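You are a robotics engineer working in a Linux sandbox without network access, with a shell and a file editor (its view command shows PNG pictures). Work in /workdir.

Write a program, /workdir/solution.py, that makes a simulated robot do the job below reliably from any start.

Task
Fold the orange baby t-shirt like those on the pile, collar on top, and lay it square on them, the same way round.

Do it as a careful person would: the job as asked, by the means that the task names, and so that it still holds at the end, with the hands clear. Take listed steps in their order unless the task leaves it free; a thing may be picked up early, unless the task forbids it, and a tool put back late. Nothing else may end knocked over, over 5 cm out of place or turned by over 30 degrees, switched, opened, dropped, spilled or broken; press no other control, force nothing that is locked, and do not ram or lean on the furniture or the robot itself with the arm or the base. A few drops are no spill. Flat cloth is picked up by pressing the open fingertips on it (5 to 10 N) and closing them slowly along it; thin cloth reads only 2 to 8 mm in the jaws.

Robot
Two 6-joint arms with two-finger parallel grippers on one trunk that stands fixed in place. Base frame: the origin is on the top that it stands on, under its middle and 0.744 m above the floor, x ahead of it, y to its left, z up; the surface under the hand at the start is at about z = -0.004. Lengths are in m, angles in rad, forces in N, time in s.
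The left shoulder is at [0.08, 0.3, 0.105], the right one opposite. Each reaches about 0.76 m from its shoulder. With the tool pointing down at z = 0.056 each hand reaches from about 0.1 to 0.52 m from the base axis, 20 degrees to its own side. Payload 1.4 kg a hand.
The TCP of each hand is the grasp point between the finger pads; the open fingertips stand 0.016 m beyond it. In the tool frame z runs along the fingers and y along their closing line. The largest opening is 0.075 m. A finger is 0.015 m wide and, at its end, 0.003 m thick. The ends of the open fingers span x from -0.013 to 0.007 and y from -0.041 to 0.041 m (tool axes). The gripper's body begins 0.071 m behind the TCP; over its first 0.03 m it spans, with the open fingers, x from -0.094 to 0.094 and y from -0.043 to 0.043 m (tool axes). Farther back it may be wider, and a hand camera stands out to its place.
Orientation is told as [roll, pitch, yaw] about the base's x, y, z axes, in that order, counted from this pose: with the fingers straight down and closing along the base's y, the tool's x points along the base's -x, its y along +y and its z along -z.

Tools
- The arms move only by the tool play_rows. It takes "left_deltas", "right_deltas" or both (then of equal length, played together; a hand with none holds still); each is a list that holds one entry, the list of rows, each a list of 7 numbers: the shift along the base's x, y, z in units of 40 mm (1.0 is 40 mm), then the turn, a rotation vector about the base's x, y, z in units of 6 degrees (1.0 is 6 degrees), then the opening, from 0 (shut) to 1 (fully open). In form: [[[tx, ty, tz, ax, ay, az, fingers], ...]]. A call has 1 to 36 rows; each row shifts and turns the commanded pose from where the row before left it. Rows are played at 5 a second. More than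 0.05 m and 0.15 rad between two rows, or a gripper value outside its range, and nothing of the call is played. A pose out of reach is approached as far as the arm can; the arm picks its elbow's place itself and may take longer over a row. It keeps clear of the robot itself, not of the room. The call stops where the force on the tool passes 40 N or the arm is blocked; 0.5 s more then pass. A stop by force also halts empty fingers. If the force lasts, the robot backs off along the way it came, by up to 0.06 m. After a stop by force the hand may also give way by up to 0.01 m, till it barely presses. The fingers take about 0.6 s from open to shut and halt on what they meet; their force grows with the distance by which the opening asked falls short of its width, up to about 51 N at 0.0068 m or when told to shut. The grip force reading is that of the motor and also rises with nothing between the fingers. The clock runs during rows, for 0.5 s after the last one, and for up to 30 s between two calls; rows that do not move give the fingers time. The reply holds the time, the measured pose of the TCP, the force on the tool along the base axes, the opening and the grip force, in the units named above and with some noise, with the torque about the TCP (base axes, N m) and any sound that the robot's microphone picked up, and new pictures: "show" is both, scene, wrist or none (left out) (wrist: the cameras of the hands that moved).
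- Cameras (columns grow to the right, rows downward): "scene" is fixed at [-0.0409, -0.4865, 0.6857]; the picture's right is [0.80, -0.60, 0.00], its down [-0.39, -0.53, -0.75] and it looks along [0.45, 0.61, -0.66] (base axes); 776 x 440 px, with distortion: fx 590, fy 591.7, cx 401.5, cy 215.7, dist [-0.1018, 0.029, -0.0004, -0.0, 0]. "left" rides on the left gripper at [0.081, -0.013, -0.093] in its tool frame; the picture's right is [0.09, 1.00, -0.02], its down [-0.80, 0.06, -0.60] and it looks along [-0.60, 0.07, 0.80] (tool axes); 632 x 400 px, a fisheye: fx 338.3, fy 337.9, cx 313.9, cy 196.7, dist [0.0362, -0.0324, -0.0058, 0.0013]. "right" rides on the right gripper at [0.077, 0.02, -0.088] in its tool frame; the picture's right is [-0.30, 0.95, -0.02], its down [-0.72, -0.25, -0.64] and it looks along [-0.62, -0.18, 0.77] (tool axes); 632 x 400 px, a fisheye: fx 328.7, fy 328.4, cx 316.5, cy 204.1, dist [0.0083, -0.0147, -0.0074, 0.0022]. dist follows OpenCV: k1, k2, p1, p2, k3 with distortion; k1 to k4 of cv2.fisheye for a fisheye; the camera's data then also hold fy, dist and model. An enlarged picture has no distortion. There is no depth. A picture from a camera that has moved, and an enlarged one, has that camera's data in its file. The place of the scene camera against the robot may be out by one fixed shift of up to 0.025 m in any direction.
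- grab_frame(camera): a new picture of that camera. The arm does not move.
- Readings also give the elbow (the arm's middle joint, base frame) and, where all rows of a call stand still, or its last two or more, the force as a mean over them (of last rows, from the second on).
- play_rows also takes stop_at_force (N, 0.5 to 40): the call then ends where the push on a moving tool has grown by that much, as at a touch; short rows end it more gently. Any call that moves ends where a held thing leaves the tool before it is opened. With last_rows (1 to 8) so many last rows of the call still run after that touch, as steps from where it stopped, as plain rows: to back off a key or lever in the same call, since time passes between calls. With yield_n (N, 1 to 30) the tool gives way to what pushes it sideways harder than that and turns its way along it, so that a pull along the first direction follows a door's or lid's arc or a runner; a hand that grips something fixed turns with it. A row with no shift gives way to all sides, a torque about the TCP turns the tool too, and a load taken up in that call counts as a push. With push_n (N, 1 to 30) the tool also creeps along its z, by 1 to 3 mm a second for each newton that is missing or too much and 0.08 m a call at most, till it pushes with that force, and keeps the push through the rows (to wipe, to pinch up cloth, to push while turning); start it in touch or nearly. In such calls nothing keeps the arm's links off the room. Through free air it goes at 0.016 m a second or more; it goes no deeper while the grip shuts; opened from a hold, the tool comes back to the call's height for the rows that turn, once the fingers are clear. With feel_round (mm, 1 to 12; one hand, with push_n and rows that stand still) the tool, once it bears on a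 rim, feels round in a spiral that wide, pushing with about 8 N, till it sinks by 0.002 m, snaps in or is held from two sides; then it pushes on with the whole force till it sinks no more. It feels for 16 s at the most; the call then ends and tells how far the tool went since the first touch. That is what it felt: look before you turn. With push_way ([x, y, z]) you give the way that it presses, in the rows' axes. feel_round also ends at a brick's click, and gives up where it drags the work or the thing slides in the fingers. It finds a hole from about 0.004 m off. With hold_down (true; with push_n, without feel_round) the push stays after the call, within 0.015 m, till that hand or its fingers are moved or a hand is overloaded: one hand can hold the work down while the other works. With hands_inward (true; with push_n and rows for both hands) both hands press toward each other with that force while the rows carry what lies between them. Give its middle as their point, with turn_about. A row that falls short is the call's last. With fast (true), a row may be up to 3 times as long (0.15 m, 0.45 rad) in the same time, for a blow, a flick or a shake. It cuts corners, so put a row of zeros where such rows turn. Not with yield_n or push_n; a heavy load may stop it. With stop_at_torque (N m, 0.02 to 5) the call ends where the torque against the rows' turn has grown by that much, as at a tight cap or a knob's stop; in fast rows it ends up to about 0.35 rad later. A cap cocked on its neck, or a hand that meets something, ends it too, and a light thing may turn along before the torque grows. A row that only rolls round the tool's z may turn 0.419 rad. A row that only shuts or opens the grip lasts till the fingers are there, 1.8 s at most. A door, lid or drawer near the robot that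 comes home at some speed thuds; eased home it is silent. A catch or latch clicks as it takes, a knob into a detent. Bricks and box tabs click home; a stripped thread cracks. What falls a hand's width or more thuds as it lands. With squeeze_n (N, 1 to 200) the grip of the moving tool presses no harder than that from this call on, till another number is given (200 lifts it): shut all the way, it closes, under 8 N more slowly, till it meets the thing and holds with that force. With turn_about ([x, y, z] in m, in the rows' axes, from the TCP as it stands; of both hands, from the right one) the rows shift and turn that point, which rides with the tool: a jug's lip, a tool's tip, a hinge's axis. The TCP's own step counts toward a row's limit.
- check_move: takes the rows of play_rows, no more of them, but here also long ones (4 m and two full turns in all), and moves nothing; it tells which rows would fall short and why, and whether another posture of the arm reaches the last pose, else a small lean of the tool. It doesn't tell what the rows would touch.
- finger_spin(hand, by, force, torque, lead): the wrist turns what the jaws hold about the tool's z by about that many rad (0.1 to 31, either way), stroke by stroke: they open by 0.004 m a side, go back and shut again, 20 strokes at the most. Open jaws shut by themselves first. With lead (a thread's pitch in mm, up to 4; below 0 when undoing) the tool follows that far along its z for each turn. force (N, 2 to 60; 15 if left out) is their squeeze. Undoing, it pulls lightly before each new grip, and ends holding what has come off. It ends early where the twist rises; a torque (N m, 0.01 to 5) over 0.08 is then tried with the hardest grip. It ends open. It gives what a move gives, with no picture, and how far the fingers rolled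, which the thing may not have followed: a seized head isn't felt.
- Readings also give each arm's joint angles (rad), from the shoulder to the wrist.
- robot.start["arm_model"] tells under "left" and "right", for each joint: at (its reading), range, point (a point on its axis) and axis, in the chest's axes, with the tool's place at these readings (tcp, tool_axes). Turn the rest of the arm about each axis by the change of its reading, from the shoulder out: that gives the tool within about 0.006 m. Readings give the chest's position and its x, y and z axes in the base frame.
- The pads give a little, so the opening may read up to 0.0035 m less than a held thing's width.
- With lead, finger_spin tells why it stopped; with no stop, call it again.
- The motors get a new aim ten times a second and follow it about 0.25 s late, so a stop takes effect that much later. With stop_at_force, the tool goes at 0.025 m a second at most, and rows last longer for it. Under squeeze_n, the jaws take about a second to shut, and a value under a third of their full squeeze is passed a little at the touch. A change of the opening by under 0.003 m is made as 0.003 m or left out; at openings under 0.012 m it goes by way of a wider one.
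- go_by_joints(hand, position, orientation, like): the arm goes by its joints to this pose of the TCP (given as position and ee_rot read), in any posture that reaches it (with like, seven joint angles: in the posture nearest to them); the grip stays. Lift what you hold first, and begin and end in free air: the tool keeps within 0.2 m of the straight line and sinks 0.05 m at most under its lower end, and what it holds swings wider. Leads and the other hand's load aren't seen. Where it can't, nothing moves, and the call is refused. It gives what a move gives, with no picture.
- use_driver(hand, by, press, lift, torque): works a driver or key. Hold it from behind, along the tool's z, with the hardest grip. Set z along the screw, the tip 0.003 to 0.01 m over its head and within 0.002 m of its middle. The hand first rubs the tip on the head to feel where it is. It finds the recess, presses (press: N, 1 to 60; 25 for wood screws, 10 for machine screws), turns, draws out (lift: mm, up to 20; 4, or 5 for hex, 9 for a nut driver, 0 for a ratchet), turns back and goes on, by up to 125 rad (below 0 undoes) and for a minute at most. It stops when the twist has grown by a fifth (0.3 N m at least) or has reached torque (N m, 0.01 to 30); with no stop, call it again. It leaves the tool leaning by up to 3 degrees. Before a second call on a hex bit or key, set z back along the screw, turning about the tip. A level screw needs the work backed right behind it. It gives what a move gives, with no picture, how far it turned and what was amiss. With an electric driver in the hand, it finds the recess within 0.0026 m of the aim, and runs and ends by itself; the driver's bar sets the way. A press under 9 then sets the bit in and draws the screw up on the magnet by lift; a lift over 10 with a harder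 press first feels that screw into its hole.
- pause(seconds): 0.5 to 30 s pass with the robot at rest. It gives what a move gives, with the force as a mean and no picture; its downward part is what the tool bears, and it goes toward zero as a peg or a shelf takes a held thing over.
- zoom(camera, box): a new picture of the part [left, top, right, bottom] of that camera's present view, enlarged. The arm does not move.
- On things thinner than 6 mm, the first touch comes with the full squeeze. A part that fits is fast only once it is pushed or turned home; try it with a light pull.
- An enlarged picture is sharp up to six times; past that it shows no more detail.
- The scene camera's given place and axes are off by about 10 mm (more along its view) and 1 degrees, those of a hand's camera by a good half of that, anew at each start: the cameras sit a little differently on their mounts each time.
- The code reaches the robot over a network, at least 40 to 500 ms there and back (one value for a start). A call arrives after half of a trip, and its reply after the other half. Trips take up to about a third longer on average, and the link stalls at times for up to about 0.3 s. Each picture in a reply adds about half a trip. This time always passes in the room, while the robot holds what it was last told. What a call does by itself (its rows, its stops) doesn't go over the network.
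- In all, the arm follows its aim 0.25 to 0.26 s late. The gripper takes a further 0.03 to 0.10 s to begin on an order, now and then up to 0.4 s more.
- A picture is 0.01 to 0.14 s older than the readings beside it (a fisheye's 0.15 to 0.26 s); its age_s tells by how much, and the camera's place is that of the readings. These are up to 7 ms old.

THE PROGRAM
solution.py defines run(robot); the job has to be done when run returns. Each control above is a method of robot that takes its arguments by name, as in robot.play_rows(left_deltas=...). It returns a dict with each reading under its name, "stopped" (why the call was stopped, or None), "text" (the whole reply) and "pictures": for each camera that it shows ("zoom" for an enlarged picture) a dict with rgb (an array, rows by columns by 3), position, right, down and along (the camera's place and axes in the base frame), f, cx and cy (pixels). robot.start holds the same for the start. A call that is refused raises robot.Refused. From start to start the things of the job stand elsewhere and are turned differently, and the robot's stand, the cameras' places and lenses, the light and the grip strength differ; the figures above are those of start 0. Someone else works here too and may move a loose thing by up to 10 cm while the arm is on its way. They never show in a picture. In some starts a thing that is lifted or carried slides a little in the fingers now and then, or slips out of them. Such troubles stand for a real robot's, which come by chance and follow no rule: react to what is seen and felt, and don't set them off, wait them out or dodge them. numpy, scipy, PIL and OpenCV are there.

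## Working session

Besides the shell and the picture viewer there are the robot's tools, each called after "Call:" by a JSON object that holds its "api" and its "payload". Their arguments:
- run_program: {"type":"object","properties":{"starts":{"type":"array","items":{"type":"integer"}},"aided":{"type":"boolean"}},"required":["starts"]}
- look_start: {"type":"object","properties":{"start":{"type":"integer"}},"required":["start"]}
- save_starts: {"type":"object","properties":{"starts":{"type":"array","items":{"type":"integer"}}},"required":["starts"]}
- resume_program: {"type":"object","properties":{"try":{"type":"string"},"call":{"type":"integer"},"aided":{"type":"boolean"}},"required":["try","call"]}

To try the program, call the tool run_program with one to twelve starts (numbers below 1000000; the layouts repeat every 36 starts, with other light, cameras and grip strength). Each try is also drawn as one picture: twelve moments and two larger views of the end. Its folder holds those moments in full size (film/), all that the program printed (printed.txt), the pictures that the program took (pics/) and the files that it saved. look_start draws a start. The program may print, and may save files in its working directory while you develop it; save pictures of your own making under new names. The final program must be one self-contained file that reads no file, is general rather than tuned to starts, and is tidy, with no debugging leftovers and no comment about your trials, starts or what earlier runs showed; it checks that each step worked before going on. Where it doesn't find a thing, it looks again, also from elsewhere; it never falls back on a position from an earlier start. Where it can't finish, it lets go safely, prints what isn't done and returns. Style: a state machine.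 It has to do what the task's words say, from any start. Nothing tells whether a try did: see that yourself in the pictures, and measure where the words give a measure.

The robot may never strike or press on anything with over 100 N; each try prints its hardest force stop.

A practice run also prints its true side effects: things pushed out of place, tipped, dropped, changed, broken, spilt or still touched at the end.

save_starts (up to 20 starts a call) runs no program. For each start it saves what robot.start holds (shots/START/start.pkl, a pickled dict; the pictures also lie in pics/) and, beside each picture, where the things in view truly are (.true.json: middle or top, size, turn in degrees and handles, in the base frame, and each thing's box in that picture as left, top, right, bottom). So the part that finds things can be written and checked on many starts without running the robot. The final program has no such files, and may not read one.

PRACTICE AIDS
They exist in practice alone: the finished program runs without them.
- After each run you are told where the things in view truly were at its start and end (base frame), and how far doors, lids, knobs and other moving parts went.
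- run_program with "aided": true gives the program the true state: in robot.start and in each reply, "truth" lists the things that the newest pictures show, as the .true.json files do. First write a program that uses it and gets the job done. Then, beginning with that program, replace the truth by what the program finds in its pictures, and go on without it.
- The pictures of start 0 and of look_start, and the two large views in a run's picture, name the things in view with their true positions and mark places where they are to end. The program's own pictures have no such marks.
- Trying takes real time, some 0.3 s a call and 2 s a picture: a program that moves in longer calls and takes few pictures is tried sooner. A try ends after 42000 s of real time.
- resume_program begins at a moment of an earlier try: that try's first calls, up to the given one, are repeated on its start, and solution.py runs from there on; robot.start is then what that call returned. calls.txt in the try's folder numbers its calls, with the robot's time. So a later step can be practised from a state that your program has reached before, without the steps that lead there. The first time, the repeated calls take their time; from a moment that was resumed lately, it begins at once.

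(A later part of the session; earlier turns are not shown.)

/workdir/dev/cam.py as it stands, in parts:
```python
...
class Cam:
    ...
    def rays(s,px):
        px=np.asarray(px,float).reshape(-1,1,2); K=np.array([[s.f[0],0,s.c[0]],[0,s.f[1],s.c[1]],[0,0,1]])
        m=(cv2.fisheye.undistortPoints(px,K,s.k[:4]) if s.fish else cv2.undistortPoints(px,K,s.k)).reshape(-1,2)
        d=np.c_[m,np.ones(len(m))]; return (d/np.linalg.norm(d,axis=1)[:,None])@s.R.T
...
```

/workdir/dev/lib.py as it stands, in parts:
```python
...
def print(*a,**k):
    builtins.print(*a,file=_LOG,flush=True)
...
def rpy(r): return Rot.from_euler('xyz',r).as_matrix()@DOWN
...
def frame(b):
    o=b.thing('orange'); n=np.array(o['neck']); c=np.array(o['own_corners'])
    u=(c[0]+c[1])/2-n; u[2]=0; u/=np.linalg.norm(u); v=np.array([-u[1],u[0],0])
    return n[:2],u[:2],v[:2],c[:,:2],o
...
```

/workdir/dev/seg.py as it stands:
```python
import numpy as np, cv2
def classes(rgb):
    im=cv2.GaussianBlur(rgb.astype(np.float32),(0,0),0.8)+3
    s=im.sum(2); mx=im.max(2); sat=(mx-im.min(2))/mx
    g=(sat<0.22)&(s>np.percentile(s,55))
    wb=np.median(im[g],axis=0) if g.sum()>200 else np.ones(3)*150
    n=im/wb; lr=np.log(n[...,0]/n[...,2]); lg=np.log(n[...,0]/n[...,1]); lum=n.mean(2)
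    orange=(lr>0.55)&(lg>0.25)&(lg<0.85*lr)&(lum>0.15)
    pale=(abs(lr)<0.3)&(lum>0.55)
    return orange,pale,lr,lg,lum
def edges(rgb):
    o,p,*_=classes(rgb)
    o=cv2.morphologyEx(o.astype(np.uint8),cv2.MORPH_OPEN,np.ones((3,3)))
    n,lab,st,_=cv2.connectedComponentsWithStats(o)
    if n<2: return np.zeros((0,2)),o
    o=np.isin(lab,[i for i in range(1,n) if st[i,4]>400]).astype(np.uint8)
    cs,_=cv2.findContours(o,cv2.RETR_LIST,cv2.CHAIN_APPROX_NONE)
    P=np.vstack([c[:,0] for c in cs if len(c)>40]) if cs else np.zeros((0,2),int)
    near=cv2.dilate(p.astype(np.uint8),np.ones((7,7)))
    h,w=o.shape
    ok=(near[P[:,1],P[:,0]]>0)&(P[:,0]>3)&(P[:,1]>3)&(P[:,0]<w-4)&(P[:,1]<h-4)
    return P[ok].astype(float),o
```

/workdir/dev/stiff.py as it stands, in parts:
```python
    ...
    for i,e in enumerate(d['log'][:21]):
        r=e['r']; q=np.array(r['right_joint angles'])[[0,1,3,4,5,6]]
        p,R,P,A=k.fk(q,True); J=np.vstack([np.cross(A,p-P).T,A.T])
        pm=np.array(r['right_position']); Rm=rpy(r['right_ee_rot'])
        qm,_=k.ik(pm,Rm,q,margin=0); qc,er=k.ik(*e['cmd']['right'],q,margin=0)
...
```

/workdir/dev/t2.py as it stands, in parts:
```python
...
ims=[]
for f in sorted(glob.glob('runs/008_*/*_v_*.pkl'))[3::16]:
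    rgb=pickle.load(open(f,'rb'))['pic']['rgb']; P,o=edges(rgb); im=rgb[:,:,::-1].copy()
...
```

View /workdir/dev/m.png

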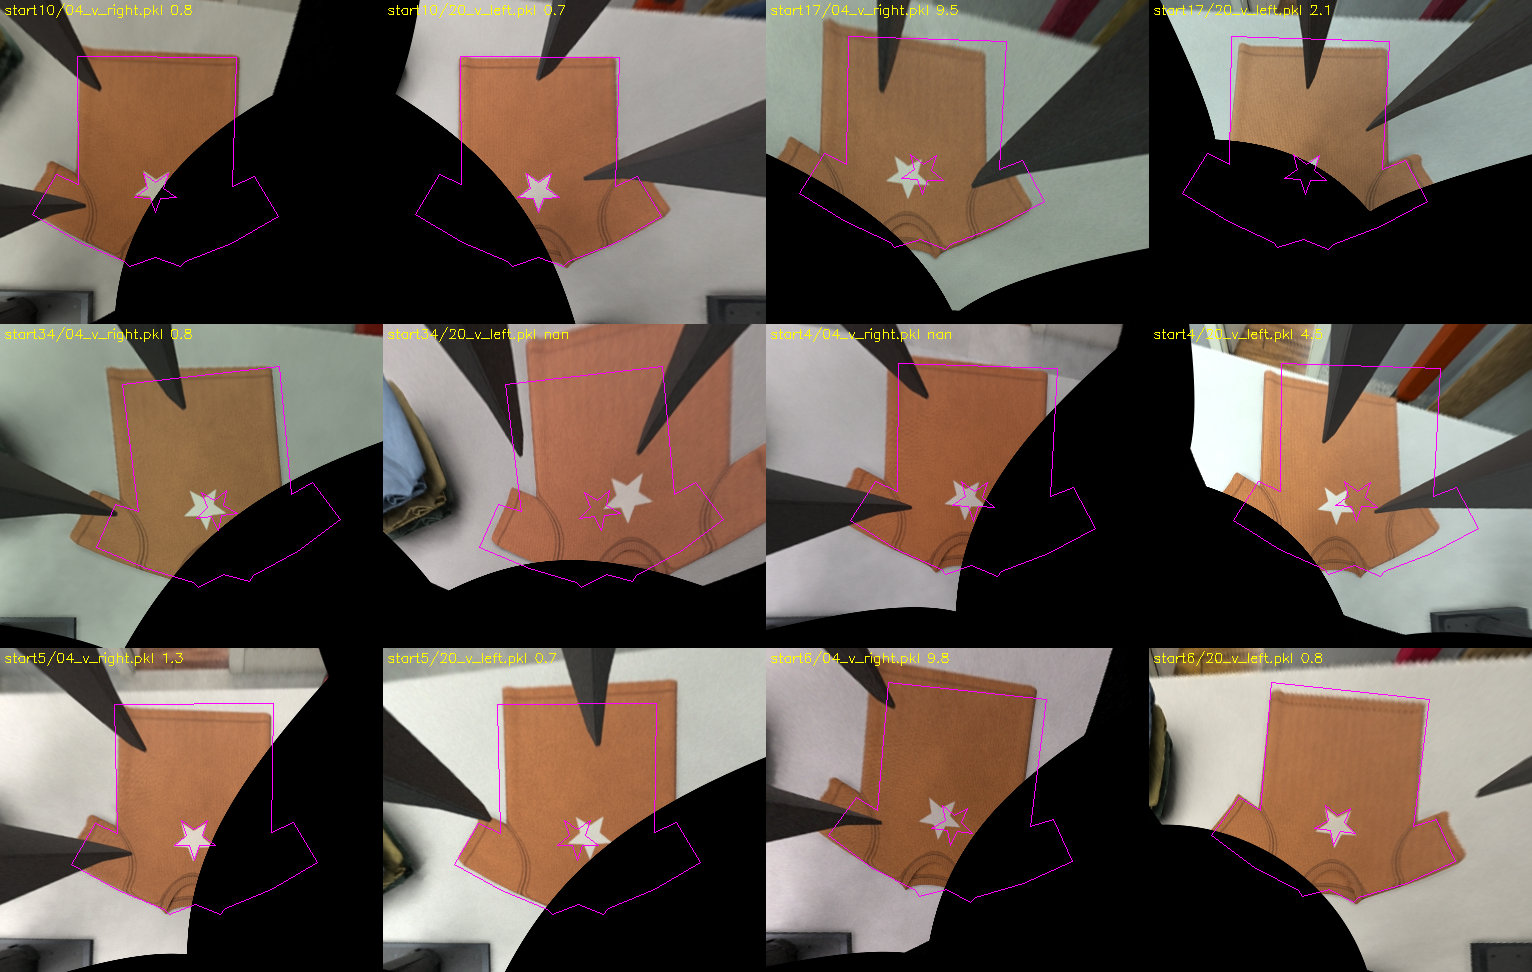

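```bash
cd /workdir; cat > dev/pnp.py <<'E'
import sys,pickle,glob,itertools,warnings; sys.path.insert(0,'dev'); warnings.simplefilter('ignore')
from seg import *; from cam import *; from kin import *
np.set_printoptions(precision=1,suppress=True,linewidth=170)
T0=np.array([.343,.135, .125,.131, .142,.168, .073,.209, .027,.128, -.004,.052, -.012,.044, 0.001, .115,.037,.0147])
def segs(T):
    h=T[:14].reshape(-1,2); poly=np.vstack([h,[[T[14],0]],h[::-1]*[1,-1]])
    a=np.arange(10)*np.pi/5; r=np.where(np.arange(10)%2,T[17],T[16]); star=np.c_[T[15]-r*np.cos(a),r*np.sin(a)]
    A=np.vstack([poly,star]); B=np.vstack([np.roll(poly,-1,0),np.roll(star,-1,0)]); return A,B
def match(P,A,B):
    D=B-A; t=np.clip(((P[:,None]-A)*D).sum(2)/(D*D).sum(1),0,1); E=P[:,None]-A-t[...,None]*D
    d=np.hypot(E[...,0],E[...,1]); i=d.argmin(1); return i,d[np.arange(len(P)),i]
def line(P,A,B,i):
    D=(B-A)[i]; E=P-A[i]; return (E[:,0]*D[:,1]-E[:,1]*D[:,0])/np.hypot(*D.T)
V=[]
for f in sorted(glob.glob('runs/008_*/*_v_*.pkl')):
    d=pickle.load(open(f,'rb')); c=Cam(d['pic']); h='left' if 'left' in f else 'right'
    o=[t for t in d['truth'] if 'orange' in t['name']][0]; C=np.array(o['own_corners']); n=np.array(o['neck'])
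    u=(C[0]+C[1])/2-n; u[2]=0; u/=np.linalg.norm(u); M=np.array([u[:2],[-u[1],u[0]]]); z=o['centre'][2]+0.001
    P,_=edges(c.rgb); P=P[::6]; r=c.rays(P); ok=r[:,2]<-0.3; r=r[ok]
    X=(c.p+r*((z-c.p[2])/r[:,2])[:,None])[:,:2]; r=r[match((X-n[:2])@M.T,*segs(T0))[1]<0.07]
    if len(r)<40: continue
    V.append(dict(f=f,h=h,c=c,r=r,n=n,M=M,z=z,x=np.zeros(6),tcp=np.array(d['r'][h+'_position']),R=rpy(d['r'][h+'_ee_rot']),q=np.array(d['r'][h+'_joint angles'])[[0,1,3,4,5,6]]))
def pts(v,x):
    Rw=cv2.Rodrigues(v['R']@x[:3])[0]; p=v['tcp']+Rw@(v['c'].p-v['tcp'])+v['R']@x[3:]; r=v['r']@Rw.T
    t=(v['z']-p[2])/np.minimum(r[:,2],-0.1); return ((p+r*t[:,None])[:,:2]-v['n'][:2])@v['M'].T, 0.3*np.sqrt(abs(r[:,2]))/t
def fit(vs,x,prior,sd,scales,S):
    for sc in scales:
        I=[match(pts(v,x)[0],*S) for v in vs]
        def res(x):
            o=[]
            for v,(i,d) in zip(vs,I):
                P,w=pts(v,x); o.append(line(P,*S,i)*w)
            return np.concatenate(o)
        d=np.concatenate([d for i,d in I]); r=res(x); J=np.array([(res(x+1e-6*e)-r)/1e-6 for e in np.eye(len(x))]).T
        w=1/(1+(d/sc)**2)/max(sc,0.002)**2; H=J.T@(J*w[:,None])+np.diag(1/sd**2)
        x=x-np.linalg.solve(H,J.T@(w*r)+(x-prior)/sd**2)
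    return x,np.median(d)*1e3,np.sqrt(np.diag(np.linalg.inv(H)))
S=segs(T0); out=[]
for key,g in itertools.groupby(V,lambda v:(v['f'].split('/')[1],v['h'])):
    g=list(g); x,m,_=fit(g,np.zeros(6),np.zeros(6),np.array([.1]*3+[.005]*3),[.03]*3+[.015]*4+[.008]*4+[.004]*3,S)
    for v in g: v['x'],v['rms'],v['sd']=fit([v],x,x,np.array([.05]*3+[.01]*3),[.01]*4+[.005]*4+[.002]*4,S)
    g=[v for v in g if v['rms']<1.2 and v['sd'][3:].max()<0.004]; X=np.array([v['x'] for v in g]); tw=np.array([v['R']@v['x'][3:] for v in g])*1e3
    print(key,len(g),'const',np.degrees(x[:3]),x[3:]*1e3,'med %.1f'%m,'| rot',np.degrees(X[:,:3].mean(0)),'+-',np.degrees(X[:,:3].std(0)),'tcp',X[:,3:].mean(0)*1e3,'+-',X[:,3:].std(0)*1e3)
    out.append((key,[{k:v[k] for k in('f','h','x','tcp','R','q','sd','rms')} for v in g]))
pickle.dump(out,open('dev/pnp.pkl','wb'))
E
time OMP_NUM_THREADS=1 python3 dev/pnp.py 2>&1 | cut -c1-220
```

```text
('008_start10', 'right') 3 const [-0.4  0.6 -1. ] [ 1.  -4.6  4.5] med 1.5 | rot [-0.3  0.6 -1.2] +- [0.3 1.  0.5] tcp [-9.  -4.6 23.5] +- [2.5 2.4 2.8]
('008_start10', 'left') 1 const [-0.1 -0.7  2. ] [-1.  -1.2  6.6] med 1.2 | rot [-1.9  2.3  0.7] +- [0. 0. 0.] tcp [-14.6  -3.4  22.4] +- [0. 0. 0.]
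('008_start17', 'right') 4 const [ 1.3  0.6 -0.8] [-13.1 -22.1  14.5] med 3.6 | rot [3.8 0.5 1.2] +- [0.3 2.4 0.3] tcp [-20.5 -15.9  33.2] +- [7.5 2.4 2. ]
('008_start17', 'left') 5 const [ 2.1 -1.8 -0.2] [-4.7  6.1 10.1] med 2.0 | rot [ 2.2 -0.6  0.4] +- [1.8 2.4 1.3] tcp [-10.7   6.2  17.8] +- [5.4 1.2 8.5]
Traceback (most recent call last):
  File "/workdir/dev/pnp.py", line 43, in <module>
    print(key,len(g),'const',np.degrees(x[:3]),x[3:]*1e3,'med %.1f'%m,'| rot',np.degrees(X[:,:3].mean(0)),'+-',np.degrees(X[:,:3].std(0)),'tcp',X[:,3:].mean(0)*1e3,'+-',X[:,3:].std(0)*1e3)
                                                                                         ~^^^^^^
IndexError: too many indices for array: array is 1-dimensional, but 2 were indexed
real	0m8.337s
user	0m7.687s
sys	0m0.691s
```

```bash
cd /workdir; python3 - <<'E'
s=open('dev/pnp.py').read()
s=s.replace("    g=[v for v in g if v['rms']<1.2","    if key[0]=='008_start17':\n        for v in g: print(len(v['r']),'%.1f'%v['rms'],np.degrees(v['x'][:3]),v['x'][3:]*1e3,v['sd'][3:]*1e3,np.degrees(v['q']),v['tcp']*1e3)\n    g=[v for v in g if v['rms']<1.2").replace("<0.004]; X","<0.01]; X")
open('dev/pnp.py','w').write(s)
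E
time OMP_NUM_THREADS=1 python3 dev/pnp.py 2>&1 | cut -c1-220
```

```text
('008_start10', 'right') 16 const [-0.4  0.6 -1. ] [ 1.  -4.6  4.5] med 1.5 | rot [-0.1  1.3 -1. ] +- [0.5 1.2 0.8] tcp [-6.8 -4.6 17.4] +- [ 5.9  3.  11.4]
('008_start10', 'left') 13 const [-0.1 -0.7  2. ] [-1.  -1.2  6.6] med 1.2 | rot [ 0.2 -0.5  1.8] +- [1.  1.7 0.8] tcp [-4.6  0.5 11.2] +- [6.4 2.  7.4]
152 0.3 [3.6 2.9 1.5] [-10.9 -19.9  36.3] [1.4 1.5 3.3] [ 49.2   9.7 111.1  28.2  81.3  30.2] [281.4  28.8  69.9]
159 0.3 [2.6 0.4 1.2] [-13.9 -20.2  16.4] [6.3 8.  7.3] [57.5 34.7 55.6 78.7 99.3 67.7] [288.7  83.2 137.4]
171 5.9 [6.6 2.7 6.9] [-24.3 -28.4  31.4] [3.9 3.9 5.6] [ 65.8  12.4  99.5  44.9 102.6  23.7] [234.8  42.   90.8]
104 0.6 [ 1.3  0.5 -1.4] [-35.6 -23.8  33.4] [3.8 5.  6. ] [ 71.6  16.9  85.1  58.7 106.9  93.7] [203.  108.3 134.2]
41 4.7 [-0.9  3.8 -2.4] [-10.5 -19.3  16.7] [9.6 9.1 9.3] [ 66.7  45.   42.2  80.4 104.   -4.7] [280.5 101.2 125.2]
116 0.4 [ 1.6  1.3 -0.6] [-14.  -20.3  15.8] [5.8 8.1 8.5] [ 66.5  -0.3 101.3  54.5 109.3  73.2] [217.5  24.2 153. ]
115 0.3 [4.6 1.7 1.5] [-19.9 -14.5  33. ] [3.1 3.2 4.4] [57.6 39.2 54.1 81.8 95.3 55.4] [273.2  74.7 111.4]
64 1.5 [ 2.9  0.2 -4.4] [ -8.9 -25.7  11.4] [4.6 4.7 7.5] [56.4 21.6 84.6 53.4 91.6 -7.2] [296.4  37.5 100.1]
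85 0.2 [ 1.3  0.3 -0.9] [-14.7 -21.9  14.2] [6.  7.5 9.3] [ 62.7   6.7  88.2  65.6 101.   75.9] [221.5  34.8 171.3]
128 0.3 [ 3.5 -2.8  1.1] [-24.6 -13.8  31. ] [2.2 3.  2.8] [58.5 37.7 61.2 74.2 96.6 86.4] [279.2 104.2  92.7]
47 0.3 [ 1.6 -0.5  0.7] [-21.9 -25.   15.1] [6.5 6.4 8.7] [58.8  8.  91.5 54.4 92.  86. ] [241.4  71.9 166.8]
179 0.2 [3.7 2.6 0.6] [-16.2 -14.3  33.3] [1.2 1.3 3.1] [53.2 19.9 93.4 49.  93.4 50.7] [283.7  39.1  72.6]
122 0.4 [3.2 4.6 0.5] [ -9.9 -15.1  35.5] [2.7 3.  5.3] [ 49.7   9.7 103.9  40.7  87.5  28.9] [285.4   9.8  90.2]
133 0.3 [ 4.3 -0.7  1.5] [-30.2 -15.6  32.3] [2.3 3.3 3.4] [55.4 23.9 83.2 58.2 88.8 81. ] [267.   83.5  98.7]
('008_start17', 'right') 11 const [ 1.3  0.6 -0.8] [-13.1 -22.1  14.5] med 3.6 | rot [2.9 0.9 0.5] +- [1.2 1.9 1. ] tcp [-19.2 -18.6  26.9] +- [7.8 3.9 8.8]
159 0.3 [ 0.4 -0.1 -0.9] [-18.1   5.3  33.3] [1.3 0.7 3.3] [ 33.2  -0.2 111.6  55.7  84.7 -20.4] [296.2 145.2  91.5]
149 0.4 [ 0.3 -0.3 -1. ] [-18.8   2.   35.8] [1.7 4.6 4.6] [ 36.8 -25.  123.6  55.9  92.9  26.5] [236.  154.4 132.3]
116 0.9 [-1.   0.5 -0.1] [-18.6   4.7  30.2] [5.4 4.4 7.9] [ 55.7 -41.  124.9  62.3 102.8  -1. ] [191.7 173.5 169.5]
110 0.9 [1.9 0.9 0.7] [ 5.2  1.2 10.6] [5.7 6.7 4. ] [38.2 19.4 97.9 44.8 90.5  2.2] [362.5  61.9  52.8]
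180 0.3 [ 0.2  1.4 -0.4] [-15.5   5.1  19.6] [1.2 1.5 3.5] [ 37.7   0.9 114.5  50.   84.3  41.1] [268.4  81.3  80.6]
139 0.3 [ 2.  -2.4  0.3] [-5.2  5.3  9.2] [8.5 7.  9. ] [31.9  3.6 89.4 77.4 87.2 61. ] [292.4 100.1 177.2]
130 0.1 [ 3.9 -5.2  0.1] [-4.8  5.9 13. ] [1.3 1.4 2.5] [ 42.9  -0.3 122.8  32.1  92.5   6.5] [297.   83.6  51.7]
62 0.2 [ 2.3 -1.8 -0.2] [-4.9  9.4 10.4] [5.9 5.3 9.6] [ 39.   10.1  90.6  70.4  91.  -22.1] [317.2 117.1 135.1]
157 0.4 [-1.1  2.  -1. ] [-20.5   3.2  30.2] [0.9 3.1 4.3] [ 44.8 -13.1 114.6  54.9  97.   58.1] [253.1  84.7 139.4]
96 4.0 [ 0.7 -3.3  1.7] [ 6.3 10.2  5.9] [5.  5.2 8.8] [ 20.9 -32.5 128.6  54.1  71.8 -40.9] [255.8 199.1 135.7]
63 0.3 [ 2.  -1.2  0.5] [-8.7 16.3 16.7] [5.9 5.3 7.6] [ 39.9  -5.1 103.5  74.6  88.7 -31.8] [256.7 160.7 148.4]
147 0.2 [ 1.9  0.7 -0.1] [-2.   4.7 11. ] [7.  6.2 5.9] [ 48.5   6.2 108.4  46.8  88.5 -10.4] [282.8  53.9  78.4]
149 0.3 [ 4.5 -0.1  2.8] [-10.1   8.6  14. ] [2.4 1.2 3.9] [ 40.    8.2 105.8  59.2  88.9 -29.8] [299.3 123.4  77.8]
74 0.4 [ 0.3 -3.2  0.6] [-6.4  9.5 23.9] [5.3 5.6 4.9] [ 28.   -8.3 111.7  53.6  76.3  55. ] [289.2  93.7 149. ]
172 0.3 [2.2 1.1 0.2] [-5.2  6.3  9. ] [1.8 1.1 3.3] [ 49.4  11.  105.4  51.4  89.9 -12.2] [278.3  59.1  64.6]
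118 0.2 [ 3.2 -0.5 -0.6] [-12.5  14.7  17.3] [1.7 2.  5.4] [ 54.2  -1.6 118.8  41.2  97.8  22.3] [245.7  53.2  70.9]
('008_start17', 'left') 15 const [ 2.1 -1.8 -0.2] [-4.7  6.1 10.1] med 2.0 | rot [ 1.5 -0.6  0.1] +- [1.6 1.9 0.9] tcp [-9.7  6.8 18.9] +- [7.2 4.1 9.1]
('008_start34', 'right') 6 const [ 2.  -3.3  2.6] [  9.  -10.9  10.4] med 1.8 | rot [ 3.3 -1.3  0.9] +- [1.6 2.5 1.1] tcp [ 0.5 -9.7 18. ] +- [5.2 3.4 7.7]
('008_start34', 'left') 4 const [-1.1  9.4 13. ] [-16.1  13.5 -11.1] med 6.2 | rot [-3.7 11.4  4.2] +- [1.5 2.7 3.7] tcp [-9.9 10.8 -8.8] +- [4.9 8.6 1.5]
('008_start4', 'right') 8 const [-0.   6.9  0.6] [-21.  -17.1   3.4] med 4.4 | rot [ 0.1  5.7 -0.5] +- [1.7 1.1 1.6] tcp [-21.6 -13.6   8. ] +- [6.  3.6 8.4]
('008_start4', 'left') 9 const [-0.5  7.3  1. ] [-19.2 -23.3  -3.2] med 7.5 | rot [ 1.4  3.5 -0.1] +- [3.1 3.8 1.7] tcp [-20.5 -16.6   9.9] +- [ 6.5  6.3 11. ]
('008_start5', 'right') 16 const [ 0.9  1.  -0.6] [-2.1 -4.1 -0.9] med 1.2 | rot [ 1.2  1.5 -1. ] +- [1.1 1.  0.7] tcp [-10.9  -4.6  16.7] +- [ 6.4  3.6 11.5]
('008_start5', 'left') 5 const [ -1.  -15.2   0.3] [13.8 15.4  9.3] med 3.2 | rot [ -0.6 -11.9   1. ] +- [3.9 2.  2.9] tcp [ 7.9 16.4 20.4] +- [7.1 5.9 9.9]
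('008_start6', 'right') 12 const [ 4.2 -0.3 -0.7] [9.8 1.6 3.1] med 1.9 | rot [ 3.3  1.  -0.4] +- [1.7 1.3 0.8] tcp [ 2.7 -0.6 14.1] +- [4.6 3.8 5.3]
('008_start6', 'left') 16 const [ 1.8 -0.8  0.4] [-5.7  6.2 10.5] med 2.4 | rot [1.1 0.4 2. ] +- [2.4 2.2 1.2] tcp [-11.5   4.   18. ] +- [6.3 5.2 6.1]
real	0m9.640s
user	0m8.957s
sys	0m0.735s
```

```bash
cd /workdir; python3 - <<'E'
s=open('dev/pnp.py').read()
a=s.index('S=segs(T0); out=[]')
s=s[:a]+'''T=T0.copy(); T[16:]=[.043,.017]
for it in range(4):
  S=segs(T); out=[]; P=[]
  for key,g in itertools.groupby(V,lambda v:(v['f'].split('/')[1],v['h'])):
    g=list(g)
    if it==0:
        best=None
        for x0 in ([0,0,0],[.06,0,0],[-.06,0,0],[0,.06,0],[0,-.06,0]):
            x0=np.r_[x0,np.cross(x0,[0,0,.15])]
            c=fit(g,x0,np.zeros(6),np.array([.1]*3+[.01]*3),[.03]*2+[.015]*4+[.008]*4+[.004]*3,S)
            if best is None or c[1]<best[1]: best=c
        x,m,_=best
    else: x,m,_=fit(g,g[0]['c0'],np.zeros(6),np.array([.1]*3+[.01]*3),[.008]*3+[.004]*3,S)
    for v in g: v['c0']=x; v['x'],v['rms'],v['sd']=fit([v],x,x,np.array([.05]*3+[.01]*3),[.01]*4+[.005]*4+[.002]*4,S)
    g=[v for v in g if v['rms']<1.2 and v['sd'][3:].max()<0.006]
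    if not g: continue
    X=np.array([v['x'] for v in g]); P+=[pts(v,v['x'])[0] for v in g]
    if it==3: print(key,len(g),'const',np.degrees(x[:3]),x[3:]*1e3,'med %.1f'%m,'| rot',np.degrees(X[:,:3].mean(0)),'+-',np.degrees(X[:,:3].std(0)),'tcp',X[:,3:].mean(0)*1e3,'+-',X[:,3:].std(0)*1e3)
    out.append((key,[{k:v[k] for k in('f','h','x','tcp','R','q','sd','rms')} for v in g]))
  P=np.vstack(P); sd=np.full(len(T),0.01); sd[[0,1,6,7]]=1e-6
  for sc in (.004,.002,.002):
    i,d=match(P,*segs(T)); r=line(P,*segs(T),i); J=np.array([(line(P,*segs(T+1e-6*e),i)-r)/1e-6 for e in np.eye(len(T))]).T
    w=1/(1+(d/sc)**2)/sc**2; T=T-np.linalg.solve(J.T@(J*w[:,None])+np.diag(1/sd**2),J.T@(w*r)+(T-T0)/sd**2)
  print(T*1e3)
pickle.dump(out,open('dev/pnp.pkl','wb'))
'''
open('dev/pnp.py','w').write(s)
E
time OMP_NUM_THREADS=1 python3 dev/pnp.py 2>&1 | cut -c1-220
```

```text
[343.  135.  126.5 132.7 141.4 168.2  73.  209.   27.  128.   -4.   52.  -12.   44.    1.  115.   40.4  17.8]
[343.  135.  127.3 134.  141.1 168.2  73.  209.   27.  128.   -4.   52.  -12.   44.    1.  115.   40.   17.9]
[343.  135.  127.8 135.2 140.9 168.1  73.  209.   27.  128.   -4.   52.  -12.   44.    1.  115.   40.   17.9]
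('008_start10', 'right') 8 const [-0.9  0.  -1.7] [ 4.4 -4.1 -0.4] med 1.6 | rot [-0.5 -0.  -1.7] +- [0.3 0.4 0.4] tcp [ 2.  -3.6  2.6] +- [2.6 2.3 2.8]
('008_start10', 'left') 3 const [-0.2 -0.8  1.3] [ 2.5 -0.9  1.6] med 1.0 | rot [-0.6 -0.8  0.8] +- [0.5 0.4 0.3] tcp [ 1.5 -2.3  2.6] +- [2.  1.1 1.4]
('008_start17', 'right') 7 const [ 8.2 11.   0.1] [-35.4  -6.1  35.1] med 3.1 | rot [5.9 7.  0.5] +- [1.3 2.  1.3] tcp [-16.3 -11.9  14.4] +- [12.6  4.9  4.2]
('008_start17', 'left') 8 const [ 0.2 -2.5  0.8] [0.2 3.6 4.5] med 1.9 | rot [ 0.3  0.2 -0.8] +- [3.4 2.3 1.8] tcp [-5.4  3.4  4.4] +- [5.9 5.4 6.8]
('008_start34', 'left') 2 const [-1.  12.1  4.9] [-3.1 16.1 -4.2] med 4.9 | rot [ 0.1  8.1 -2.2] +- [2.8 0.4 0.2] tcp [ 2.2 19.6  3. ] +- [0.9 3.8 1.9]
('008_start4', 'right') 2 const [0.1 6.7 0.4] [-19.7 -15.9   3.2] med 4.2 | rot [-0.3  5.1 -1.2] +- [1.1 1.2 0.4] tcp [-10.5 -12.2  -1.3] +- [11.6  3.2  1.1]
('008_start4', 'left') 6 const [-0.8  6.9  0.2] [-17.1 -22.8  -4.9] med 7.2 | rot [ 1.5  2.3 -0.3] +- [3.8 4.1 1.1] tcp [-15.9 -15.1  -0.3] +- [9.5 7.  7.9]
('008_start5', 'right') 9 const [ 0.2  0.2 -1.2] [ 2.2 -3.8 -6.1] med 1.0 | rot [ 0.5  0.2 -1.5] +- [0.4 0.4 0.2] tcp [-0.1 -3.6 -1.3] +- [1.1 1.8 3. ]
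('008_start5', 'left') 4 const [-2.3 -7.   0.5] [ 6.6 14.1  6.2] med 2.5 | rot [-3.7 -3.5  0.5] +- [2.  2.8 1.5] tcp [ 3.7 11.5 14.8] +- [6.7 5.7 6. ]
('008_start6', 'right') 8 const [ 3.7 -0.5 -1.4] [13.9  2.8 -5.3] med 1.7 | rot [ 1.9  1.  -0.9] +- [1.2 0.9 0.5] tcp [13.4  0.5 -5.2] +- [4.  3.4 2.6]
('008_start6', 'left') 10 const [ 1.7 -1.2 -0.2] [-0.2  6.5  2. ] med 2.1 | rot [1.  1.5 1.2] +- [2.5 2.5 0.9] tcp [-4.3  3.  -0.2] +- [7.5 3.5 5.3]
[343.  135.  128.3 136.3 140.8 168.   73.  209.   27.  128.   -4.   52.  -12.   44.    1.  115.   39.9  17.9]
real	0m15.730s
user	0m15.086s
sys	0m0.727s
```

```bash
cd /workdir; ls dev; cat dev/lib.py
```

```text
cam.py
e1.py
e2.py
e3.py
e4.py
keys.py
kin.py
lib.py
m.png
mont.py
pnp.pkl
pnp.py
seg.py
sheet.py
sheet0.png
sheet1.png
sheet2.png
stiff.py
t1.py
t2.py
tv.py
import time, pickle, builtins
_LOG=open('log.txt','a')
def print(*a,**k):
    builtins.print(*a,file=_LOG,flush=True)
import numpy as np, cv2
from scipy.spatial.transform import Rotation as Rot
HANDS=('left','right')
DOWN=np.diag([-1.,1.,-1.])
UP=np.array([0,0,1.])
def rv(v): return Rot.from_rotvec(v).as_matrix()
def rlog(R): return Rot.from_matrix(R).as_rotvec()
def rpy(r): return Rot.from_euler('xyz',r).as_matrix()@DOWN
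def tool(yaw=0,tilt=0,az=None):
    """yaw deg about z; then tilt (deg) so that the fingers point toward azimuth az (default yaw)"""
    az=np.radians(yaw if az is None else az)
    return rv(np.radians(tilt)*np.array([np.sin(az),-np.cos(az),0]))@rv([0,0,np.radians(yaw)])@DOWN
class Kin:
    def __init__(s,m,chest):
        k=[0,1,3,4,5,6]
        s.at=np.array(m['at'])[k]; s.rng=np.array(m['range'])[k]
        s.pt=np.array(m['point'])[k]+chest; s.ax=np.array(m['axis'])[k]
        s.ax/=np.linalg.norm(s.ax,axis=1)[:,None]
        s.tcp=np.array(m['tcp'])+chest
        u,_,vt=np.linalg.svd(np.array(m['tool_axes']).T); s.R0=u@vt
    def fk(s,q,full=False):
        R=np.eye(3);t=np.zeros(3);P=[];A=[]
        for i in range(6):
            P.append(R@s.pt[i]+t);A.append(R@s.ax[i])
            r=cv2.Rodrigues(s.ax[i]*(q[i]-s.at[i]))[0]; t=t+R@(s.pt[i]-r@s.pt[i]); R=R@r
        if full: return R@s.tcp+t,R@s.R0,np.array(P),np.array(A)
        return R@s.tcp+t,R@s.R0
    def ik(s,p,R,q=None,n=40,margin=0.03):
        q=(s.at if q is None else q).copy()
        for _ in range(n):
            pp,RR,P,A=s.fk(q,True)
            e=np.r_[p-pp,0.2*cv2.Rodrigues(R@RR.T)[0].ravel()]
            if np.linalg.norm(e)<2e-4: break
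            J=np.vstack([np.cross(A,pp-P).T,0.2*A.T])
            dq=J.T@np.linalg.solve(J@J.T+1e-4*np.eye(6),e)
            dq*=min(1,0.4/max(1e-9,abs(dq).max()))
            q=np.clip(q+dq,s.rng[:,0]+margin,s.rng[:,1]-margin)
        return q,np.linalg.norm(e)
class Bot:
    def __init__(s,robot):
        s.robot=robot; s.r=robot.start; s.t0=time.time()
        s.kin={h:Kin(s.r['arm_model'][h],np.array(s.r['chest position'])) for h in HANDS}
        s.cmd={h:s.pose(h) for h in HANDS}
        s.g={h:(1.0 if s.r[h+'_grip_width']>0.06 else 0.0 if s.r[h+'_grip_width']<0.012 else s.r[h+'_grip_width']/0.075) for h in HANDS}
        s.truth=s.r.get('truth'); s.n=0; s.log=[]
    def pose(s,h): return np.array(s.r[h+'_position']),rpy(s.r[h+'_ee_rot'])
    def q(s,h): return np.array(s.r[h+'_joint angles'])[[0,1,3,4,5,6]]
    def say(s,tag,hands=HANDS):
        o=f"{tag} t={s.r['time_s']} real={time.time()-s.t0:.0f} stop={s.r['stopped']}"
        for h in hands:
            p,R=s.pose(h)
            o+=f"\n   {h[0]} p={np.round(p,4)} e={np.round((p-s.cmd[h][0])*1e3,1)} er={np.round(np.degrees(rlog(R@s.cmd[h][1].T)),1)} F={s.r[h+'_ft_force']} w={s.r[h+'_grip_width']} gf={s.r[h+'_grasp_force']}"
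        for k in s.r:
            if 'reach' in k or 'sound' in k: o+=f"\n   !! {k}: {s.r[k]}"
        print(o,flush=True)
    def play(s,paths,**kw):
        """paths: hand -> list of (p,R,g) one per row"""
        n=len(next(iter(paths.values())))
        for a in range(0,n,36):
            args={}
            for h,path in paths.items():
                p0,R0=s.cmd[h]; rows=[]
                for p,R,g in path[a:a+36]:
                    rows.append([float(x) for x in np.r_[(p-p0)/0.04,rlog(R@R0.T)/np.radians(6),g]]); p0,R0=p,R
                s.cmd[h]=(p0,R0); s.g[h]=g
                args[h+'_deltas']=[rows]
            s.r=s.robot.play_rows(**args,**kw)
            s.truth=s.r.get('truth',s.truth)
            s.log.append(dict(cmd=dict(s.cmd),r={k:v for k,v in s.r.items() if k not in('pictures','text')}))
            short=[h for h in paths if any('reach' in k and k.startswith(h) for k in s.r)]
            if s.r['stopped'] or short or 'push_n' in kw:
                for h in paths: s.cmd[h]=s.pose(h)
                if s.r['stopped'] or short: return False
        return True
    def move(s,way,step=0.03,turn=0.12,hold=0,**kw):
        """way: hand -> list of (p,R,g) waypoints, None keeps"""
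        cur={h:(*s.cmd[h],s.g[h]) for h in way}; paths={h:[] for h in way}
        for i in range(len(next(iter(way.values())))):
            nxt={h:tuple(c if w is None else (np.array(w,float) if j<2 else w) for j,(c,w) in enumerate(zip(cur[h],way[h][i]))) for h in way}
            n=int(max(1,*[np.ceil(max(np.linalg.norm(nxt[h][0]-cur[h][0])/step,np.linalg.norm(rlog(nxt[h][1]@cur[h][1].T))/turn)) for h in way]))
            for h in way:
                (p0,R0,g0),(p1,R1,g1)=cur[h],nxt[h]; w=rlog(R1@R0.T)
                paths[h]+=[(p0+(p1-p0)*k/n,rv(w*k/n)@R0,g0+(g1-g0)*k/n) for k in range(1,n+1)]
            cur=nxt
        for h in way:
            paths[h]+=[paths[h][-1]]*hold
            q=s.q(h)
            for i,(p,R,g) in enumerate(paths[h]):
                q,e=s.kin[h].ik(p,R,q,margin=0.0)
                if e>2e-3: print('   ?? unreachable',h,i,np.round(p,3),round(e,3),np.round(q,2)); break
        return s.play(paths,**kw)
    def thing(s,name):
        return [t for t in s.truth if name in t['name']][0]
    def snap(s,tag,cams=('scene',)):
        for c in cams:
            r=s.robot.grab_frame(camera=c); s.truth=r.get('truth',s.truth)
            pic=r['pictures'][c]
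            cv2.imwrite(f'{s.n:02d}_{tag}_{c}.png',pic['rgb'][:,:,::-1])
            pickle.dump(dict(pic=pic,truth=r.get('truth'),r={k:v for k,v in s.r.items() if k!='pictures'}),open(f'{s.n:02d}_{tag}_{c}.pkl','wb'))
        s.n+=1
TIP=np.array([-0.003,0,0.016])
SG={'left':1,'right':-1}
def at(tip,R): return np.array(tip,float)-R@TIP
def W(tip,R,g=None): return (at(tip,R),R,g)
def tipof(b,h):
    p,R=b.pose(h); return p+R@TIP
def pinch(b,tg,Rs,zt,op=0.4,depth=0.010,snap=None):
    """tg: hand->xy"""
    b.move({h:[W(np.r_[tg[h],zt+0.035],Rs[h],op)] for h in tg},step=0.04,turn=0.14); b.say('above',tg)
    b.move({h:[W(np.r_[tg[h],zt+0.01],Rs[h]),W(np.r_[tg[h],zt-depth],Rs[h])] for h in tg},step=0.013); b.say('press',tg)
    print({h:np.round(tipof(b,h),4) for h in tg})
    if snap: b.snap(snap+'_press',tuple(tg))
    b.play({h:[(b.cmd[h][0]+[0,0,-0.0002*(i+1)],b.cmd[h][1],g) for i,g in enumerate(np.r_[np.linspace(op,0,6)[1:],0])] for h in tg}); b.say('shut',tg)
    if snap: b.snap(snap+'_shut',tuple(tg))
def frame(b):
    o=b.thing('orange'); n=np.array(o['neck']); c=np.array(o['own_corners'])
    u=(c[0]+c[1])/2-n; u[2]=0; u/=np.linalg.norm(u); v=np.array([-u[1],u[0],0])
    return n[:2],u[:2],v[:2],c[:,:2],o
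def best_tilt(b,h,tip,yaw,lo=0,zs=(-0.012,0.04)):
    for t in range(lo,66,5):
        R=tool(yaw,t)
        if all(b.kin[h].ik(at(np.r_[tip,z],R),R,margin=0.12)[1]<1e-3 for z in zs): return t
    print('no tilt',h,tip,yaw); return 60
def park(b):
    b.move({h:[(np.r_[0.33,0.3*SG[h],0.16],tool(0,15),1)] for h in HANDS},step=0.045,turn=0.14)
LAY= {0: [0.314, -0.034], 1: [0.322, 0.052], 2: [0.316, 0.09], 3: [0.278, 0.133], 4: [0.348, -0.004], 5: [0.323, 0.02], 6: [0.347, 0.028], 7: [0.278, -0.045], 8: [0.369, 0.131], 9: [0.359, 0.115], 10: [0.322, 0.086], 11: [0.373, 0.111], 12: [0.292, -0.086], 13: [0.252, 0.06], 14: [0.248, 0.08], 15: [0.321, 0.013], 16: [0.243, 0.023], 17: [0.353, 0.083], 18: [0.266, 0.055], 19: [0.302, 0.106], 20: [0.323, -0.058], 21: [0.286, 0.005], 22: [0.255, -0.032], 23: [0.258, 0.063], 24: [0.258, 0.062], 25: [0.316, 0.02], 26: [0.306, 0.033], 27: [0.366, 0.113], 28: [0.268, -0.005], 29: [0.357, 0.122], 30: [0.291, 0.085], 31: [0.284, 0.16], 32: [0.296, 0.015], 33: [0.387, 0.106], 34: [0.332, -0.011], 35: [0.265, 0.006]}
def layout(b):
    c=np.array(b.thing('orange')['centre'][:2]); return min(LAY,key=lambda s:np.linalg.norm(c-LAY[s]))
def pinch2(b,tg,Rs,zt,op=0.55,F=7,nshut=6,snap=None,direct=False):
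    b.move({h:[W(np.r_[tg[h],zt+0.04],Rs[h],op),W(np.r_[tg[h],zt+0.014],Rs[h],op)] for h in tg},step=0.04,turn=0.14)
    err={h:np.r_[tg[h]-tipof(b,h)[:2],0] for h in tg}
    b.move({h:[(b.cmd[h][0]+err[h]+[0,0,-0.016],None,None)] for h in tg},step=0.02); b.say('touch',tg)
    keep=dict(b.cmd)
    b.play({h:[(*b.cmd[h],op)]*5+[(b.cmd[h][0]+[0.0002*(i%2),0,0],b.cmd[h][1],g) for i,g in enumerate(np.r_[np.linspace(op,0,nshut+1)[1:],0],1)] for h in tg},push_n=F)
    b.cmd.update(keep); b.say('shut',tg); print({h:np.round(tipof(b,h),4) for h in tg})
    if snap: b.snap(snap+'_shut',tuple(tg))
```

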